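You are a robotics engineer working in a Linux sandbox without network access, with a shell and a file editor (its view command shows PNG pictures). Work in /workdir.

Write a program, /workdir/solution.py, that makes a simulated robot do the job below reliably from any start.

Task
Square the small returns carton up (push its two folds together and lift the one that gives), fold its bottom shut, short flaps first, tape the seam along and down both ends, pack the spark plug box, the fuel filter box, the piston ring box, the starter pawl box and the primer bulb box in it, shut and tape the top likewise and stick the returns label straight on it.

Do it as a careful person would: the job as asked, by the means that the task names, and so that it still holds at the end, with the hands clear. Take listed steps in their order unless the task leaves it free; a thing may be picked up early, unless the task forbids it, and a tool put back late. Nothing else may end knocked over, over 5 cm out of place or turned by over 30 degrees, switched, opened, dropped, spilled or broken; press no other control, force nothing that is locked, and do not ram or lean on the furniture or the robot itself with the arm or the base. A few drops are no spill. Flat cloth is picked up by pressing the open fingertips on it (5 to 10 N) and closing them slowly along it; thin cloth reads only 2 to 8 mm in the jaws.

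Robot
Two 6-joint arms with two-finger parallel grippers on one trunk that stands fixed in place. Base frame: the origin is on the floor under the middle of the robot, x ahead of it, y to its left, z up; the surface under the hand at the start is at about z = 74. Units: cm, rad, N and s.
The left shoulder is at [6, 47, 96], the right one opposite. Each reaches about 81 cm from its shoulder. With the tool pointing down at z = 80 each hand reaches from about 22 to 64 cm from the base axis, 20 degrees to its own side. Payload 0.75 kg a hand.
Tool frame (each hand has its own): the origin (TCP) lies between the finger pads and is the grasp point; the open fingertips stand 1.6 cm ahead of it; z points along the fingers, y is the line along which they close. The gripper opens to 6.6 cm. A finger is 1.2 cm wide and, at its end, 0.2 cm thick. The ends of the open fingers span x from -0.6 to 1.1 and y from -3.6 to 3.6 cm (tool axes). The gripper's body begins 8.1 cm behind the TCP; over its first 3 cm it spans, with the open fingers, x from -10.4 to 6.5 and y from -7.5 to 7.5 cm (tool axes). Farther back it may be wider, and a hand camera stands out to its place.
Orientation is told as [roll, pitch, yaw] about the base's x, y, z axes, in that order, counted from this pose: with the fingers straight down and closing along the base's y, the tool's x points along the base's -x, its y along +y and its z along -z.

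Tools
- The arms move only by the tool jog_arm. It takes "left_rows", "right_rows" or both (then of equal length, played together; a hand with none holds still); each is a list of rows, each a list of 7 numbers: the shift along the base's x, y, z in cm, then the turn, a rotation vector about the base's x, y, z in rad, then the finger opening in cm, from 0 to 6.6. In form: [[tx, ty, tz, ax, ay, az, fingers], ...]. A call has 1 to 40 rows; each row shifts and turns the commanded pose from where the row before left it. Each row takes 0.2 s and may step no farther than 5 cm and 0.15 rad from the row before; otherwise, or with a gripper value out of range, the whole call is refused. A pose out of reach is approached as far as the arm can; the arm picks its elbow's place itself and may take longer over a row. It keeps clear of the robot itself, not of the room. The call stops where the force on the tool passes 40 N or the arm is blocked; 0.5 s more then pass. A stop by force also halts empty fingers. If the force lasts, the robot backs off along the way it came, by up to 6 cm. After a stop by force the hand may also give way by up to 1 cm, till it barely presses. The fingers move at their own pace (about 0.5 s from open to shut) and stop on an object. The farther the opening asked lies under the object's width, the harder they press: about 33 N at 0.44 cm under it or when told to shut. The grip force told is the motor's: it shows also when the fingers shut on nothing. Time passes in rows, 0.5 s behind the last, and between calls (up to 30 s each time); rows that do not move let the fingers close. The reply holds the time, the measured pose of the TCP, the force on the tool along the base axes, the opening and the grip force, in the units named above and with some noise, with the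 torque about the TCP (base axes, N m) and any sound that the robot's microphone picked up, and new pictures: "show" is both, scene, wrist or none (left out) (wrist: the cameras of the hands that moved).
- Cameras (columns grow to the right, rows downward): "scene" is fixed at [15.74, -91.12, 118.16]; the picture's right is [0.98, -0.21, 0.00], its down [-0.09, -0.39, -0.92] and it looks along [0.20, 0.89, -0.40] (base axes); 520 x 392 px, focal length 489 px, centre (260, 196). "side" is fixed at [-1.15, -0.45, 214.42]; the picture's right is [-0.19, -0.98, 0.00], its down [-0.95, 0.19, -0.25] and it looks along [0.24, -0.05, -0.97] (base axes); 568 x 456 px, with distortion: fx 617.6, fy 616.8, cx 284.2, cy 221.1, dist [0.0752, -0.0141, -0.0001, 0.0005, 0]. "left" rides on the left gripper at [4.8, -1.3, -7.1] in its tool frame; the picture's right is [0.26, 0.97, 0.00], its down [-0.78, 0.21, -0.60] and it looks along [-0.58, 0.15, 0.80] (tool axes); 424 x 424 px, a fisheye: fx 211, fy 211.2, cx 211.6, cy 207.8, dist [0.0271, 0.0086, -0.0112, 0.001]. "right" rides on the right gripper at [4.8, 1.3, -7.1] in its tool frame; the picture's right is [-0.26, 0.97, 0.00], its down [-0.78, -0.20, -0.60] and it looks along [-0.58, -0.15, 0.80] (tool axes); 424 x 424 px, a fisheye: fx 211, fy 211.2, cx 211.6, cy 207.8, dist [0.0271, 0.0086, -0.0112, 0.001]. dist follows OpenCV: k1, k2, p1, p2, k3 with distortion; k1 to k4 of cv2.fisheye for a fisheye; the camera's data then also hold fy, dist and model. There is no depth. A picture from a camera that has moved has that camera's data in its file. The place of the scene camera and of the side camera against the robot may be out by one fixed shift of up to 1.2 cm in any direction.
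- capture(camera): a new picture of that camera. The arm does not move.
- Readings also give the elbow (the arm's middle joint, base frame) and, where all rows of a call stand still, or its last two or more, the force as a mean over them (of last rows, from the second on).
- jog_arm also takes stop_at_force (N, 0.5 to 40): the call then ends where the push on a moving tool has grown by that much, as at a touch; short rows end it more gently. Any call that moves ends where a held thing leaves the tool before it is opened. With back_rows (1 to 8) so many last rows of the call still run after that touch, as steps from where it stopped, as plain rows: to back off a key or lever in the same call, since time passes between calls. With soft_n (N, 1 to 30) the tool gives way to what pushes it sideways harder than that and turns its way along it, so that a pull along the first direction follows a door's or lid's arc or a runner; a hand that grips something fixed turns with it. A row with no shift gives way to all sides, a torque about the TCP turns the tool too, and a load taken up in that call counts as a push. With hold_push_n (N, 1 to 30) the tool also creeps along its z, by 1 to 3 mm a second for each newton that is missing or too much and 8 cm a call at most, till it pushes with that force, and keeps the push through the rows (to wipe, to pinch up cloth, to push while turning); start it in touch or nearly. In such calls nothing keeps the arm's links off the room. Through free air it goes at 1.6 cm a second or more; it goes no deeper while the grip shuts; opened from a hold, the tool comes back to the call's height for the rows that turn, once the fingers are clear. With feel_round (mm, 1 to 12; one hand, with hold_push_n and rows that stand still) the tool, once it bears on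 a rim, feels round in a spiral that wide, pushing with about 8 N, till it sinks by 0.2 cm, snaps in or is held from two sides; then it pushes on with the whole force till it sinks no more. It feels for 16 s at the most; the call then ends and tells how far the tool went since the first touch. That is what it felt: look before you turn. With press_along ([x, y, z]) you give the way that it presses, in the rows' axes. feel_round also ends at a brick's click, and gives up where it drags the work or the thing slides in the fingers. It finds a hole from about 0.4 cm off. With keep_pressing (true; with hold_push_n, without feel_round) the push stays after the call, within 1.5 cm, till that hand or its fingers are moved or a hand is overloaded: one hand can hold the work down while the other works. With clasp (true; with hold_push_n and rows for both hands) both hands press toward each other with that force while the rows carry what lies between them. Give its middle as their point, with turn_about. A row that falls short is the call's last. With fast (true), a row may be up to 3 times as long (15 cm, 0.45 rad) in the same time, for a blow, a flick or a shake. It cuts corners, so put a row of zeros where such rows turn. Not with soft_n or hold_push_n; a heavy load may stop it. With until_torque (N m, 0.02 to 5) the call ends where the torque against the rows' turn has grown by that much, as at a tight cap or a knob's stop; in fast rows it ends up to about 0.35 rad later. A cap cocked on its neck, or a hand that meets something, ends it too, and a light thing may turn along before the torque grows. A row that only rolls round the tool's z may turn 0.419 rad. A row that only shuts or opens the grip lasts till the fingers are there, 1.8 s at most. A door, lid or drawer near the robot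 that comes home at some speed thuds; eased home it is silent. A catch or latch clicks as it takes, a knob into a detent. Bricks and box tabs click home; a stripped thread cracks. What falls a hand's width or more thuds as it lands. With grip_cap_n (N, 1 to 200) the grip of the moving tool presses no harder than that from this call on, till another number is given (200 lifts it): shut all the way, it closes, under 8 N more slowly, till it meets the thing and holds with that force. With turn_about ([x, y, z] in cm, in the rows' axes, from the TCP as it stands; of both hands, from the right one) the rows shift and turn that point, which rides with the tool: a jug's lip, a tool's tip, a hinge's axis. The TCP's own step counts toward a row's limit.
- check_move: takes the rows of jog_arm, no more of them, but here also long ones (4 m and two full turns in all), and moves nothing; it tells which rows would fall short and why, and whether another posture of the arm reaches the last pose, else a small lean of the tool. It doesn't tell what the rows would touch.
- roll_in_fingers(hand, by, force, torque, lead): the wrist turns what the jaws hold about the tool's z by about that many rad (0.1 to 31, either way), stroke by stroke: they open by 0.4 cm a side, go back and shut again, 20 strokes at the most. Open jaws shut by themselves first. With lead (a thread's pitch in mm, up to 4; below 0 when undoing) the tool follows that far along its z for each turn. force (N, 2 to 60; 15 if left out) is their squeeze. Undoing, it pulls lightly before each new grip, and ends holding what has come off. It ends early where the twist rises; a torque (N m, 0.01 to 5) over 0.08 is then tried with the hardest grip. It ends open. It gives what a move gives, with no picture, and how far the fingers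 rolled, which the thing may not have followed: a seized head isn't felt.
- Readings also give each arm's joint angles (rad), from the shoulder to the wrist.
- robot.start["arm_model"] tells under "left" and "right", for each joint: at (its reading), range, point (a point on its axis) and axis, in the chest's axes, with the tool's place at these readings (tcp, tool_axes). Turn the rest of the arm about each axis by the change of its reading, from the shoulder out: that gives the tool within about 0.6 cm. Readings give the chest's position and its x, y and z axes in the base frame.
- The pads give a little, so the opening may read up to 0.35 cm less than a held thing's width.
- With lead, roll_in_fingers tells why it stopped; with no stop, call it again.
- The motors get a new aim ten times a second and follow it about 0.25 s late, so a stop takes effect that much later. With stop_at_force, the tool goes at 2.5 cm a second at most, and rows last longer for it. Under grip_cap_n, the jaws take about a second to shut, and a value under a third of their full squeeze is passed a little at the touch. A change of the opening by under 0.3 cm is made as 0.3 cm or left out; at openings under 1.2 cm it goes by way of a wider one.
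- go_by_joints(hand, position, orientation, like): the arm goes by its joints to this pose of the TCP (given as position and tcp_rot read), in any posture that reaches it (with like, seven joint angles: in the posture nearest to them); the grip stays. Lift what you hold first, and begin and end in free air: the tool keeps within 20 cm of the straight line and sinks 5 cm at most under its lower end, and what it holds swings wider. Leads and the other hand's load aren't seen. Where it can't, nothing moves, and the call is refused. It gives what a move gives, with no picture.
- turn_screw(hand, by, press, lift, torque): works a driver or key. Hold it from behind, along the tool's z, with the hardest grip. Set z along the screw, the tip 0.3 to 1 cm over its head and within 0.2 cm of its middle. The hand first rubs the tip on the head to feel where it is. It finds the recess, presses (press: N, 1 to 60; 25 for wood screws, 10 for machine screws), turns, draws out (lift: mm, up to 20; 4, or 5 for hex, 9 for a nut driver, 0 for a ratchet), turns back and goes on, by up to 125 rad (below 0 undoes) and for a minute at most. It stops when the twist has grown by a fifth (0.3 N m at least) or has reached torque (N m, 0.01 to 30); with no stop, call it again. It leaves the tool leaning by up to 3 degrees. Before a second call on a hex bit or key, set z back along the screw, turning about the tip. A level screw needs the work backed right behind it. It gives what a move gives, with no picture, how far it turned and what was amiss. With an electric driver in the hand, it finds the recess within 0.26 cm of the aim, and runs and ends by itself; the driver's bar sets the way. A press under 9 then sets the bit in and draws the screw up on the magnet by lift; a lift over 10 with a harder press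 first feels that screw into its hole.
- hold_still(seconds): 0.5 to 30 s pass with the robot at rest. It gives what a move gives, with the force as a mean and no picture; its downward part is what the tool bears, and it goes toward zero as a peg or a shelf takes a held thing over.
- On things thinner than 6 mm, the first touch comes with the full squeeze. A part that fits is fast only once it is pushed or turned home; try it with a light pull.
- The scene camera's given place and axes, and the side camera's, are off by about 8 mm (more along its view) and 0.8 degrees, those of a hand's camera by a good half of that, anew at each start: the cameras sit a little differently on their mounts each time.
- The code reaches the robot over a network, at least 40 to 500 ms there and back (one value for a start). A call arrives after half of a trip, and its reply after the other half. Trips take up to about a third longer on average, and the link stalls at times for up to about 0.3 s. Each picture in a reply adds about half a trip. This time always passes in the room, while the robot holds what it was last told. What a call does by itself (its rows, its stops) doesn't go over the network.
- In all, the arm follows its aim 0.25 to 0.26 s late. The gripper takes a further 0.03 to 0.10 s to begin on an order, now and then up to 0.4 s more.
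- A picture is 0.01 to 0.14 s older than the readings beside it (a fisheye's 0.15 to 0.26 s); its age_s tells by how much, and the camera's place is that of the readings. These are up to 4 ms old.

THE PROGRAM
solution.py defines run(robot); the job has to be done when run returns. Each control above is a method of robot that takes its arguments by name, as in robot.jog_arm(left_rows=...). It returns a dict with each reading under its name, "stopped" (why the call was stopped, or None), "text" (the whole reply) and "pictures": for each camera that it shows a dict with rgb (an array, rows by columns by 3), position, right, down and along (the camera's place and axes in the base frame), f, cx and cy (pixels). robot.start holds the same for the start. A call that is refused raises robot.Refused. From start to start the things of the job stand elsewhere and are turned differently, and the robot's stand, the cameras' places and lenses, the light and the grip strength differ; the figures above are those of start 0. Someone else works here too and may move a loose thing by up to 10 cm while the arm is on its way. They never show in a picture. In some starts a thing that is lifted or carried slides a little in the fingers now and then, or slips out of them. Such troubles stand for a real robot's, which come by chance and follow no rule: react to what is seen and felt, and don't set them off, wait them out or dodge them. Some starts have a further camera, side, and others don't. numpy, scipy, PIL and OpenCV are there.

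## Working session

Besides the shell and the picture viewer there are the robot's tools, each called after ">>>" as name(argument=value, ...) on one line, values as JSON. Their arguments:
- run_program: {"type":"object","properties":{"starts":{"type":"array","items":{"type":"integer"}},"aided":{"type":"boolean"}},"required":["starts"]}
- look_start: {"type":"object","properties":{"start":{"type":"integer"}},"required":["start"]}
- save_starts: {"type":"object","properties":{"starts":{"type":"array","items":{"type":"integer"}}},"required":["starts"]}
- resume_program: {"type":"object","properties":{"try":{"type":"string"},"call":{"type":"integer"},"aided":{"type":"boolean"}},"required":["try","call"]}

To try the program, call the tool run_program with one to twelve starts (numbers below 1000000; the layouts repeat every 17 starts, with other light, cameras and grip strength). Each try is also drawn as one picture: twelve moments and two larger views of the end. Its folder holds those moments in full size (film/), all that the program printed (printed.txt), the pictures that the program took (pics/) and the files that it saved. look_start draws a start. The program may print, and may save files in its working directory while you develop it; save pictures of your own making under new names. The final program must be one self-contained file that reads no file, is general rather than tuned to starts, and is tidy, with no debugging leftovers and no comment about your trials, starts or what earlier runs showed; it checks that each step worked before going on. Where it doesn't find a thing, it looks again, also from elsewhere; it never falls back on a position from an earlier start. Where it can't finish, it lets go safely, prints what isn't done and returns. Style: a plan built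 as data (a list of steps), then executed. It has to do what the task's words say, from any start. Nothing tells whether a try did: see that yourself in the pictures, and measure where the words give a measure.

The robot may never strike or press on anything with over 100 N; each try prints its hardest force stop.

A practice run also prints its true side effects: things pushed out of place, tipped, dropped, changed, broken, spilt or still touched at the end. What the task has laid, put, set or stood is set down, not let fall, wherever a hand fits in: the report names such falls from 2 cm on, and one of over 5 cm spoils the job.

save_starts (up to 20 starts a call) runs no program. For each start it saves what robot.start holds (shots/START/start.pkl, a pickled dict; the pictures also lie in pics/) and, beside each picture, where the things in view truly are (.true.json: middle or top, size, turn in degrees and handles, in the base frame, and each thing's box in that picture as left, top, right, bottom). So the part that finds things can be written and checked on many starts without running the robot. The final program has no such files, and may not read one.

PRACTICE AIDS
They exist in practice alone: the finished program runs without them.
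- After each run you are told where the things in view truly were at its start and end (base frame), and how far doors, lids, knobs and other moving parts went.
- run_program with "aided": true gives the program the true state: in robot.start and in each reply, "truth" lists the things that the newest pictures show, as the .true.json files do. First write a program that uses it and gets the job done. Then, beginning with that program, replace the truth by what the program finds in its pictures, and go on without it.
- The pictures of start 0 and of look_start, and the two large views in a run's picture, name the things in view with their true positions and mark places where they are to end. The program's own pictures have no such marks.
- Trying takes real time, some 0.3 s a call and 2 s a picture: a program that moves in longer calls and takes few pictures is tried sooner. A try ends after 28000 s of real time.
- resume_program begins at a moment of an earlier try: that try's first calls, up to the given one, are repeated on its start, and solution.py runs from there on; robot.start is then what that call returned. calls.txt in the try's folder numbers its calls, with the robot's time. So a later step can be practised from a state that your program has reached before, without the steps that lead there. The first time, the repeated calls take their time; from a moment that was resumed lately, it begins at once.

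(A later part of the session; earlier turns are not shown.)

```bash
cd /workdir && wc -l src/*.py dev/aid.py
```

```text
  140 src/a_geometry.py
  386 src/b_arms.py
   85 src/c_carton.py
  175 src/d1_camera.py
  216 src/d2_fit.py
  106 src/d3_eyes.py
  647 src/e_steps.py
   39 src/f_plan.py
  210 dev/aid.py
 2004 total
```

```bash
cd /workdir && cat src/a_geometry.py src/b_arms.py src/c_carton.py
```

```text
import copy
import itertools
import math
import re

import cv2
import numpy as np
from scipy.optimize import least_squares, minimize
from scipy.spatial.transform import Rotation

# ---------------------------------------------------------------- geometry

EX, EY, EZ = np.eye(3)
TABLE, MAT = 74.0, 74.2


class Failed(Exception):
    """A step could not be done."""


class Stopped(Failed):
    """The robot broke a move off."""


def vec(*values):
    return np.array(values, float)


def norm(v):
    return float(np.linalg.norm(v))


def unit(v):
    return np.asarray(v, float) / norm(v)


def sind(deg):
    return math.sin(math.radians(deg))


def cosd(deg):
    return math.cos(math.radians(deg))


def wrap(deg, period=360):
    return (deg + period / 2) % period - period / 2


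def heading(deg):
    return vec(cosd(deg), sind(deg), 0)


def azimuth(v):
    return math.degrees(math.atan2(v[1], v[0]))


def turned(rotvec):
    return Rotation.from_rotvec(rotvec).as_matrix()


def rot(axis, deg):
    return turned(unit(axis) * math.radians(deg))


def rotvec(R):
    return Rotation.from_matrix(R).as_rotvec()


def tool(z, x=None, y=None):
    """Tool axes with the fingers along z and its x (camera side) or y (closing line) as near as can be to the one given."""
    z = unit(z)
    y = np.cross(z, x) if y is None else np.asarray(y, float)
    y = unit(y - z * (y @ z))
    return np.column_stack([np.cross(y, z), y, z])


def leaning(toward, deg):
    """The direction that points down and by so many degrees toward a level direction."""
    return -EZ * cosd(deg) + toward * sind(deg)


def between(a, b, t):
    return a[0] + (b[0] - a[0]) * t, turned(rotvec(b[1] @ a[1].T) * t) @ a[1]


class Solid:
    """A box with its middle, its axes (columns) and its size."""

    def __init__(self, middle, axes, size):
        self.p, self.R, self.half = np.asarray(middle, float), np.asarray(axes, float), np.asarray(size, float) / 2

    def distance(self, points):
        d = np.abs((points - self.p) @ self.R) - self.half
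        return np.linalg.norm(np.maximum(d, 0), axis=-1) + np.minimum(d.max(-1), 0)

    def hides(self, eye, points, short=0.3):
        """Which of the points lie behind this box as seen from the eye."""
        o, d = (eye - self.p) @ self.R, (points - eye) @ self.R
        d = np.where(np.abs(d) < 1e-9, 1e-9, d)
        a, b = (-self.half - o) / d, (self.half - o) / d
        enter, leave = np.minimum(a, b).max(-1), np.maximum(a, b).min(-1)
        return (enter < leave) & (leave > 0) & (enter < 1 - short / np.linalg.norm(d, axis=-1))

    def outline(self):
        return self.half[:2] * np.array([(1, 1), (-1, 1), (-1, -1), (1, -1)])

    def corners(self):
        return self.p + np.array([(*corner, z) for corner in self.outline() for z in (-self.half[2], self.half[2])]) @ self.R.T

    def marks(self, eye, spacing):
        """Points on the edges that face the eye (in halves of the size) and each one's direction, in the solid's own axes."""
        e, h, corners = (eye - self.p) @ self.R, self.half[2], self.outline()
        onward = np.roll(corners, -1, 0)
        facing = ((onward - corners)[:, ::-1] * vec(1, -1) * (e[:2] - corners)).sum(1) > 0
        thick, lines = self.half.min() > 0.3, []
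        for a, b, side, before in zip(corners, onward, facing, np.roll(facing, 1)):
            lines += [((*a, s * h), (*b, s * h)) for s in (-1, 1) if side != (s * e[2] > h) or side and thick]
            lines += [((*a, -h), (*a, h))] * int(side != before or side and thick and len(corners) == 4)
        a, b = np.array(lines).transpose(1, 0, 2)
        lengths = np.linalg.norm(b - a, axis=1)
        counts = np.ceil(lengths / spacing - 0.3).astype(int)
        shares = np.concatenate([(np.arange(n) + 0.5) / max(n, 1) for n in counts])
        a, b, lengths = (np.repeat(v, counts, axis=0) for v in (a, b, lengths))
        return (a + (b - a) * shares[:, None]) / self.half, (b - a) / lengths[:, None]


class Drum(Solid):
    """A cylinder along the z of its axes."""

    def outline(self):
        return self.half[0] * np.array([heading(a)[:2] for a in range(0, 360, 15)])

    def distance(self, points):
        q = (points - self.p) @ self.R
        return np.maximum(np.hypot(q[..., 0], q[..., 1]) - self.half[0], np.abs(q[..., 2]) - self.half[2])

    def hides(self, eye, points, short=0.3):
        return Solid(self.p, self.R, self.half * vec(1.6, 1.6, 2)).hides(eye, points, short)


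# ---------------------------------------------------------------- arms

HANDS = ('left', 'right')
SIDE = {'left': -1, 'right': 1}
OPEN = 6.6
UPPER, BEND, FORE, WRIST = math.hypot(30, 6), math.atan2(6, 30), 30.0, 20.0
LOW = vec(-3.05, -1.80, 0.06, -3.05, -1.82, -3.05)
HIGH = vec(3.05, 1.21, 3.08, 3.05, 2.18, 3.05)
FRICTION = np.radians([0.16, 0.48, 0.11, 0.17, 0.25, 0.14])  # how far each joint trails its aim
LOADED = np.radians([0, 0.082, 0.082, 0, 0, 0])  # and how much farther for each N m on it
SAG = np.radians([0, 0.188, 0.094, 0.5, 0.4, 0.9])  # how far each N m bends it
STRAIGHT = 0.13  # rad: a wrist bent by less counts as straight
TIP = vec(0.3, 0, 1.6)  # the point between the fingertips, from the TCP: every pose below is that of this point
DOWN = np.diag([-1.0, 1.0, -1.0])
EMPTY = 0.0, np.zeros(3)
# How far an arm's build is likely to be off: its joints' zeros, its camera's turn and place, its foot's tilt and place, its links' lengths.
FLAWS = np.r_[np.radians([1.2, 0.5, 0.5, 4, 4, 4]), np.radians([0.4] * 3), [0.5] * 3, np.radians([0.3] * 2), 0.5, 0.3, 0.3, 0.15, 0.15]


def about_z(a):
    c, s = math.cos(a), math.sin(a)
    return np.array([[c, -s, 0], [s, c, 0], [0, 0, 1.0]])


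def about_y(a):
    c, s = math.cos(a), math.sin(a)
    return np.array([[c, 0, s], [0, 1.0, 0], [-s, 0, c]])


def shoulder(hand):
    return vec(6, -47 * SIDE[hand], 96)


def hand_for(place):
    return 'left' if place[1] > 0 else 'right'


def links(hand, q):
    """Elbow, wrist and tool axes at these joint angles."""
    s = SIDE[hand]
    waist = about_z(s * q[0])
    elbow = shoulder(hand) + UPPER * (waist @ about_y(q[1] + BEND))[:, 2]
    fore = waist @ about_y(q[1] + q[2])
    return elbow, elbow + FORE * fore[:, 2], fore @ about_z(s * q[3]) @ about_y(q[4]) @ about_z(s * q[5])


def forward(hand, q):
    _, wrist, R = links(hand, q)
    return wrist + R @ (TIP + WRIST * EZ), R


def inverse(hand, p, R, near=None, bent=False):
    """Joint angles for a pose, and the margin to the nearest limit (below zero: out of reach).
    The wrist is bent forward, or back if so asked, or whichever is nearer to the angles given."""
    s = SIDE[hand]
    w = p - R @ (TIP + WRIST * EZ) - shoulder(hand)
    spare = (UPPER + FORE - 0.6 - norm(w)) / 10
    d = min(max(norm(w), 5), UPPER + FORE - 0.3)
    waist = math.atan2(w[1], w[0])
    lean = math.atan2(math.hypot(w[0], w[1]), w[2])
    upper = lean - math.acos((UPPER ** 2 + d * d - FORE ** 2) / (2 * UPPER * d)) - BEND
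    fore = lean + math.acos((FORE ** 2 + d * d - UPPER ** 2) / (2 * FORE * d))
    M = (about_z(waist) @ about_y(fore)).T @ R
    pitch = math.acos(np.clip(M[2, 2], -1, 1))
    roll, spin = s * math.atan2(M[1, 2], M[0, 2]), s * math.atan2(M[2, 1], -M[2, 0])
    q = vec(s * waist, upper, fore - upper, roll, pitch, spin)
    flipped = vec(*q[:3], wrap(roll + math.pi, math.tau), -pitch, wrap(spin + math.pi, math.tau))
    if bent or near is not None and np.abs(flipped - near).sum() < np.abs(q - near).sum():
        q = flipped
    return q, min(spare, (q - LOW).min(), (HIGH - q).min())


def within_reach(hand, p, R):
    """The pose, with the tool leaned away from its shoulder as far as the arm's length asks."""
    for _ in range(20):
        w = p - R @ (TIP + WRIST * EZ) - shoulder(hand)
        if norm(w) < 58.5:
            break
        R = turned(unit(np.cross(R[:, 2], w)) * (norm(w) - 58.45) / 22) @ R
    return p, R


def weight_moments(hand, q, load):
    """What the arm's own weight and its load (kg, and where in the hand) do to each joint, in N m."""
    s, top = SIDE[hand], shoulder(hand)
    elbow, wrist, R = links(hand, q)
    level = about_z(s * q[0])[:, 1]
    fore = (wrist - elbow) / FORE
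    axes = (s * EZ, level, level, s * fore, rot(fore, s * math.degrees(q[3])) @ level, s * R[:, 2])
    masses = ((0.8, (top + elbow) / 2, 2), (0.85, (elbow + wrist) / 2, 3), (0.9, wrist + R @ vec(-1.5, 0, 9), 6),
              (load[0], wrist + R @ (TIP + WRIST * EZ + load[1]), 6))
    return vec(*(sum(np.cross(at - pivot, -0.098 * mass * EZ) @ axis for mass, at, last in masses if j < last)
                 for j, (pivot, axis) in enumerate(zip((top, top, elbow, elbow, wrist, wrist), axes))))


def hand_points(opening):
    """Points on the outside of a hand, in tool axes from the point between its fingertips."""
    points = []
    for back in (0, 0.7, 1.5, 2.5, 3.5, 4.5, 5.5, 7.3, 9.2):
        half, thick = min(0.6 + 0.37 * back, 3.2), min(0.2 + 0.39 * back, 2.3)
        points += [(x * half, s * (opening / 2 + y * thick), -back) for x in (-1, 0, 1) for y in (0, 1) for s in (-1, 1)]
    points += [(x * (3.0 - 0.12 * abs(y)) - 0.3, y, z) for x in (-1, 0, 1) for y in np.linspace(-7.7, 7.7, 9) for z in (-9.4, -12.5)]
    points += [(x, y, z) for x, z in ((4, -8.6), (5.4, -8.1), (6.3, -9.3), (5.2, -10.6)) for y in (-2.2, 0, 2.2)]
    points += [(x, y, z) for x, z in ((-5.5, -13), (-7, -12), (-8.6, -11.2), (-10.2, -11.6), (-11.2, -13.8), (-7.5, -16)) for y in (-2.3, 0, 2.3)]
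    points += [(x, y, z) for x in (-3, 2.6) for y in (-2.8, 2.8) for z in (-15, -18, -21.6, -24)]
    return np.array(points, float)


def arm_solids(hand, q, opening):
    elbow, wrist, R = links(hand, q)
    parts = (((0, 0, -1.5), (3, opening + 2, 3)), ((0, 0, -6), (6, opening + 4.6, 6.4)), ((-0.3, 0, -10.9), (6, 15.4, 3.3)),
             ((4.6, 0, -9.4), (3.6, 4.6, 2.8)), ((-8, 0, -13.6), (6.4, 4.6, 4.8)), ((-0.3, 0, -18.5), (6, 6, 12)))
    solids = [Solid(wrist + R @ (TIP + WRIST * EZ + middle), R, size) for middle, size in parts]
    level = about_z(SIDE[hand] * q[0])[:, 1]
    return solids + [Solid((a + b) / 2, tool(b - a, y=level), (7, 7, norm(b - a) + 4)) for a, b in ((shoulder(hand), elbow), (elbow, wrist))]


def clearance(hand, qs, outline, solids):
    """For each set of joint angles, the least distance from the hand's outline and the forearm to the solids."""
    points = []
    for q in qs:
        elbow, wrist, R = links(hand, q)
        points.append(np.vstack([wrist + (outline + TIP + WRIST * EZ) @ R.T, np.linspace(elbow, wrist, 6)]))
    radius = np.r_[np.zeros(len(outline)), np.full(6, 3.5)]
    return np.min([(solid.distance(np.array(points)) - radius).min(1) for solid in solids], axis=0)


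class Arm:
    """One arm: its flaws, what it was last told, and where it truly is."""

    def __init__(self, hand, reply):
        self.hand = hand
        self.calibrate(np.zeros(len(FLAWS)))
        self.bias = np.zeros(6)
        self.lead = np.zeros(6)
        self.load = EMPTY
        self.cargo = np.zeros((0, 3))
        self.adrift = False
        self.grip = OPEN
        self.read(reply)
        self.rest()
        self.sent = forward(hand, self.joints - SAG * weight_moments(hand, self.joints, EMPTY))

    def read(self, reply):
        hand = self.hand
        R = Rotation.from_euler('xyz', reply[hand + '_tcp_rot']).as_matrix() @ DOWN
        self.told = np.array(reply[hand + '_position'], float) + R @ TIP, R
        self.joints = np.delete(np.array(reply[hand + '_joint angles'], float), 2)
        self.force = np.array(reply[hand + '_contact_force'], float)
        self.opening = reply[hand + '_opening']

    def calibrate(self, flaws):
        self.offset, self.mount, tilt, self.foot, self.longer = np.split(flaws, (6, 12, 14, 17))
        self.tilt = turned((*tilt, 0))

    def adopt(self, flaws):
        """Goes on from where it is with newly learnt flaws."""
        sent = self.sent
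        self.calibrate(flaws)
        self.rest()
        self.sent = sent

    def pose_at(self, q):
        """The hand's true pose at these true joint angles."""
        top, (elbow, wrist, R) = shoulder(self.hand), links(self.hand, q)
        reach = (elbow - top) * (1 + self.longer[0] / UPPER) + (wrist - elbow) * (1 + self.longer[1] / FORE) + R @ (TIP + WRIST * EZ)
        return top + self.foot + self.tilt @ reach, self.tilt @ R

    def joints_for(self, p, R, near=None, bent=False):
        q = inverse(self.hand, p, R, near, bent)[0]
        return inverse(self.hand, p + forward(self.hand, q)[0] - self.pose_at(q)[0], self.tilt.T @ R, near, bent)

    @property
    def pose(self):
        (p, R), (a, A), (b, B) = self.told, forward(self.hand, self.joints), self.pose_at(self.joints + self.offset)
        return p + b - a, B @ A.T @ R

    @property
    def error(self):
        return self.pose[0] - self.aim[0]

    def rest(self):
        """Take the arm's aim to be where it is, as the robot does after a stop."""
        self.sent, self.aim, self.q = self.told, self.pose, self.joints + self.offset
        self.driven = self.q - self.bias

    def learn(self):
        """In free air, what is left between the aim and the hand is allowed for from now on."""
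        self.bias = self.bias + np.clip(self.joints + self.offset - self.q, -0.03, 0.03)

    def command(self, q):
        """The joint angles to ask for in order to get these true ones, with friction and sag allowed for."""
        self.aim, self.q = self.pose_at(q), q
        driven, moments = q - self.bias, weight_moments(self.hand, q, self.load)
        band = 0.92 * (FRICTION + LOADED * np.abs(moments))
        self.lead, self.driven = np.clip(self.lead + 12 * (driven - self.driven), -band, band), driven
        return np.clip(driven - self.offset + self.lead - SAG * moments, LOW, HIGH)

    def row_to(self, q, grip):
        """The row that takes the hand to these true joint angles, and whether it gets there."""
        self.grip = grip
        p, R = forward(self.hand, self.command(q))
        tcp = self.sent[0] - self.sent[1] @ TIP
        shift, turn = p - R @ TIP - tcp, rotvec(R @ self.sent[1].T)
        share = min(1, 4.9 / (norm(shift) + 1e-9), 0.148 / (norm(turn) + 1e-9))
        R = turned(turn * share) @ self.sent[1]
        self.sent = tcp + shift * share + R @ TIP, R
        return [round(float(v), 5) for v in (*shift * share, *turn * share, grip)], share == 1


class Hands:
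    """Moves both arms along true poses."""

    def __init__(self, robot, obstacles):
        self.robot, self.obstacles = robot, obstacles
        self.arms = {hand: Arm(hand, robot.start) for hand in HANDS}
        self.sounds = []

    def __getitem__(self, hand):
        return self.arms[hand]

    def call(self, name, **arguments):
        try:
            reply = getattr(self.robot, name)(**arguments)
        except self.robot.Refused as refusal:
            raise Failed(str(refusal))
        if 'left_tcp_rot' in reply:
            for arm in self.arms.values():
                arm.read(reply)
        self.sounds += [word for line in re.findall('heard: (.*)', reply['text']) for word in re.findall('[a-z]+', line)]
        return reply

    def heard(self, sound):
        """How often this sound has been heard since it was last asked for."""
        heard, self.sounds = self.sounds.count(sound), [other for other in self.sounds if other != sound]
        return heard

    def play(self, tracks, wait=0):
        """Runs tracks: for each hand a list of joint angles, each with an opening."""
        rows, before = [], {hand: self[hand].q for hand in tracks}
        for k in range(max(map(len, tracks.values()))):
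            goal = {hand: track[min(k, len(track) - 1)] for hand, track in tracks.items()}
            n = max(self.rows_between(hand, before[hand], q, 4.4, 0.13) for hand, (q, _) in goal.items())
            rows += [{hand: (before[hand] + (q - before[hand]) * (i + 1) / n, grip) for hand, (q, grip) in goal.items()} for i in range(n)]
            before = {hand: q for hand, (q, _) in goal.items()}
        rows += rows[-1:] * wait
        while rows:
            straight = lambda row: [hand for hand, (q, _) in row.items() if abs(q[4] - self[hand].offset[4]) < STRAIGHT]
            # With a straight wrist a pose does not tell its joints apart, so that stretch is done by the joints.
            beyond = next((k for k, row in enumerate(rows) if not straight(row)), len(rows) - 1)
            if straight(rows[0]) and all([self.by_joints(hand, q) for hand, (q, _) in rows[beyond].items()]):
                rows = rows[beyond:]
            part = {hand + '_rows': [] for hand in tracks}
            for _ in range(40):
                steps = {hand: self[hand].row_to(*rows[0][hand]) for hand in tracks}
                for hand, (row, _) in steps.items():
                    part[hand + '_rows'].append(row)
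                if all(there for _, there in steps.values()):
                    rows.pop(0)
                if not rows or straight(rows[0]):
                    break
            reply = self.call('jog_arm', show='none', **part)
            astray = [hand for hand in tracks if np.abs(self[hand].joints + self[hand].offset - self[hand].q).max() > 0.5]
            if reply['stopped'] or astray or 'out of reach' in reply['text']:
                for hand, arm in self.arms.items():
                    if not self.by_joints(hand, arm.joints + arm.offset if hand in tracks else arm.q):
                        arm.rest()
                        arm.adrift = True
                raise Stopped(reply['stopped'] or 'the arm fell short')

    def by_joints(self, hand, q):
        """The robot's own move by its joints, which also settles what the arm was last told. Tells whether the robot took it."""
        arm = copy.copy(self[hand])
        joints = arm.command(q)
        p, R = forward(hand, joints)
        try:
            self.call('go_by_joints', hand=hand, position=(p - R @ TIP).tolist(), like=np.insert(joints, 2, 0).tolist(),
                      orientation=Rotation.from_matrix(R @ DOWN).as_euler('xyz').tolist())
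        except Failed:
            return False
        self[hand].command(q)
        self[hand].sent, self[hand].adrift = (p, R), False
        return True

    @staticmethod
    def rows_between(hand, a, b, step, turn):
        poses = [forward(hand, a + (b - a) * t) for t in np.linspace(0, 1, 5)]
        longest = max(max(norm(u[0] - v[0]) / step, norm(rotvec(u[1] @ v[1].T)) / turn) for u, v in zip(poses, poses[1:]))
        return max(1, math.ceil(max(4 * longest, np.abs(b - a).max() / 0.25) - 1e-6))

    def move(self, step=3.0, turn=0.11, wait=0, **paths):
        """Straight lines through the waypoints (position, axes, opening) of each hand; what is left out stays."""
        paths = {hand: path if isinstance(path, list) else [path] for hand, path in paths.items()}
        at = {hand: (*self[hand].aim, self[hand].grip) for hand in paths}
        q = {hand: self[hand].q for hand in paths}
        tracks = {hand: [] for hand in paths}
        for k in range(max(map(len, paths.values()))):
            to = {}
            for hand, path in paths.items():
                point = (*path[min(k, len(path) - 1)], None, None, None)
                to[hand] = tuple(old if new is None else new for old, new in zip(at[hand], point))
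            n = max(1, *(math.ceil(max(norm(to[h][0] - at[h][0]) / step, norm(rotvec(to[h][1] @ at[h][1].T)) / turn) - 1e-6) for h in paths))
            for hand in paths:
                for i in range(n):
                    q[hand] = self.solve(hand, between(at[hand], to[hand], (i + 1) / n), q[hand])
                    tracks[hand].append((q[hand], to[hand][2]))
            at = to
        self.play(tracks, wait)

    def follow(self, poses, **options):
        """Both hands through a list of waypoints, each of which names the hands."""
        self.move(**{hand: [pose[hand] for pose in poses] for hand in poses[0]}, **options)

    def shift(self, step=3.0, **shifts):
        self.move(step=step, **{hand: (self[hand].aim[0] + shift,) for hand, shift in shifts.items()})

    def solve(self, hand, pose, near):
        q, margin = self[hand].joints_for(*pose, near)
        if margin < -0.15 or np.abs(q - near).max() > 2.0:
            raise Failed('the %s hand cannot get there' % hand)
        return q

    def room(self, route, grips, solids):
        """By how much a route of joint angles keeps more than its due distance from the solids and from the other arm."""
        samples = {hand: [self[hand].q] for hand in HANDS}
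        for a, b in zip(route, route[1:]):
            n = max(self.rows_between(hand, a[hand], b[hand], 3, 0.2) for hand in a)
            for hand in HANDS:
                samples[hand] += list(np.linspace(a[hand], b[hand], n + 1)[1:]) if hand in a else [self[hand].q] * n
        spare = 9
        for hand, other in (HANDS, HANDS[::-1]):
            if hand in grips:
                qs, outline = samples[hand], np.vstack([hand_points(grips[hand])[::2], self[hand].cargo])
                gaps = np.minimum(clearance(hand, qs, outline, solids), [
                    clearance(hand, [q], outline, arm_solids(other, o, grips.get(other, self[other].grip)))[0] for q, o in zip(qs, samples[other])])
                steps = np.arange(len(qs))
                due = np.minimum(3, np.minimum(gaps[0] + 0.3 * steps, gaps[-1] + 0.3 * steps[::-1]))
                strain = max(weight_moments(hand, q, self[hand].load)[1] for q in qs[1:-1] or qs)
                spare = min(spare, (gaps - due).min(), 12.5 - strain)
        return spare

    def swing(self, bent=False, **goals):
        """A move through free air, evenly in all joints, by a detour where something is in the way."""
        grips = {hand: goal[2] if len(goal) > 2 else self[hand].grip for hand, goal in goals.items()}
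        start, end = {hand: self[hand].q for hand in goals}, {hand: self[hand].joints_for(*goal[:2], bent=bent)[0] for hand, goal in goals.items()}
        solids, rng = self.obstacles(), np.random.default_rng(0)

        def raised(qs, up):
            poses = {hand: forward(hand, q) for hand, q in qs.items()}
            return {hand: np.clip(inverse(hand, *within_reach(hand, p + up * EZ, R), qs[hand])[0], LOW + 0.1, HIGH - 0.1) for hand, (p, R) in poses.items()}

        def routes():
            yield start, end
            for up in (5, 10, 16):
                yield start, raised(start, up), raised(end, up), end
            for k in range(60):
                a, b = raised(start, rng.uniform(0, 12)), raised(end, rng.uniform(0, 12))
                via = {hand: (a[hand] + b[hand]) / 2 + rng.normal(vec(-0.5, -0.5, -0.3, 0, 0, 0)) * (0.15 + k / 150) for hand in goals}
                yield start, a, {hand: np.clip(q, LOW + 0.1, HIGH - 0.1) for hand, q in via.items()}, b, end

        best = -99, None
        for route in routes():
            best = max(best, (self.room(route, grips, solids), route), key=lambda pair: pair[0])
            if best[0] > -0.5:
                break
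        if best[0] < -2.5:
            raise Failed('there is no way for the %s hand' % ' and '.join(goals))
        self.play({hand: [(qs[hand], grips[hand]) for qs in best[1][1:]] for hand in goals}, 1)
        for hand in goals:
            if self[hand].adrift:
                self.by_joints(hand, self[hand].q)
            self[hand].learn()

    def settle(self, tolerance=0.15, **goals):
        """A move that ends in free air, with what the soft joints leave over taken out."""
        hands = [hand for hand in HANDS if hand in goals]
        self.move(wait=1, **goals)
        for _ in range(3):
            hands = [hand for hand in hands if norm(self[hand].error) > tolerance]
            if not hands:
                break
            for hand in hands:
                self[hand].learn()
            self.move(wait=1, **{hand: () for hand in hands})


# ---------------------------------------------------------------- the carton

LONG, SHORT, BOARD = 22.0, 15.0, 0.35  # inside measures and the board's thickness
HINGE = {'long': 5.03, 'short': 4.68}  # from the middle to the flaps' hinges
FLAP = 7.55
RIM = HINGE['long'] + BOARD / 2
WALLS = ('front', 'right', 'back', 'left')


class Carton:
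    """The carton's middle, its axes (x along the front wall to its left, y from the front wall inward, z from bottom to top),
    the angle between the front and right walls (0 flat, 90 square) and each flap's angle (0 in line with its wall, 90 shut)."""

    def __init__(self, p, R, angle=90.0):
        self.p, self.R, self.angle = p, R, angle
        self.flaps = {(wall, end): 0.0 for wall in WALLS for end in (-1, 1)}

    def wall(self, name):
        """The middle of a wall's inner face, its outward normal, its level direction and its width."""
        long, short = self.R[:, 0], self.R @ vec(-cosd(self.angle), sind(self.angle), 0)
        along, across, width, depth = (long, short, LONG, SHORT) if name in ('front', 'back') else (short, long, SHORT, LONG)
        across = across * (1 if name in ('back', 'left') else -1)
        out = np.cross(self.R[:, 2], along)
        return self.p + across * depth / 2, out * np.sign(out @ across), along, width

    def flap(self, name, end, angle=None):
        """The middle of a flap's hinge, the way from it to the free edge, and the flap's outward normal."""
        middle, out, _, width = self.wall(name)
        angle = self.flaps[name, end] if angle is None else angle
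        up = end * self.R[:, 2]
        hinge = middle + out * BOARD / 2 + up * HINGE['long' if width == LONG else 'short']
        return hinge, up * cosd(angle) - out * sind(angle), out * cosd(angle) + up * sind(angle)

    @property
    def seam(self):
        return unit(self.R[:, 0] * vec(1, 1, 0))

    @property
    def across(self):
        """The level direction square to the seam, away from the robot."""
        return np.cross(self.seam, EZ)

    @property
    def up(self):
        """The end that is uppermost: -1 for the bottom, 1 for the top."""
        return 1 if self.R[2, 2] > 0 else -1

    @property
    def top(self):
        return self.p + RIM * EZ

    def facing(self, seam):
        """The same carton, which looks alike from both sides, with its walls named so that its seam runs about this way."""
        if self.seam @ heading(seam) > 0:
            return self
        other = Carton(self.p, self.R * vec(-1, -1, 1), self.angle)
        other.flaps = {(WALLS[WALLS.index(wall) - 2], end): angle for (wall, end), angle in self.flaps.items()}
        return other

    def long_wall(self, hand):
        """The long wall on this hand's side."""
        return 'front' if (hand == 'left') == (self.up > 0) else 'back'

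    def panels(self):
        solids = {}
        for name in WALLS:
            middle, out, along, width = self.wall(name)
            height = 2 * HINGE['long' if width == LONG else 'short']
            solids[name] = Solid(middle + out * BOARD / 2, np.column_stack([along, self.R[:, 2], out]), (width, height, BOARD))
            for end in (-1, 1):
                hinge, way, normal = self.flap(name, end)
                solids[name, end] = Solid(hinge + way * FLAP / 2, np.column_stack([along, way, normal]), (width - 0.5, FLAP, BOARD))
        return solids



# ---------------------------------------------------------------- the other things

# The tape gun's axes: toward its nose, toward the side where the tape runs, and up as it lies on the table.
ROLLER, ROLLER_RADIUS, GUN_HALF = vec(14.2, -5.1, 0), 1.15, 2.9
GUN_GRASP, GUN_MASS = vec(-6.0, -1.7, -1.9), 0.45
BOXES = {'spark plug box': (8.8, 2.6, 2.6), 'fuel filter box': (7.5, 3.8, 3.4), 'piston ring box': (5.2, 5.2, 2.0),
         'starter pawl box': (6.4, 4.2, 2.4), 'primer bulb box': (4.2, 4.0, 3.2)}
LABEL, FEEDER_TOP, PINCH = (11.4, 7.6), 81.5, 1.5
```

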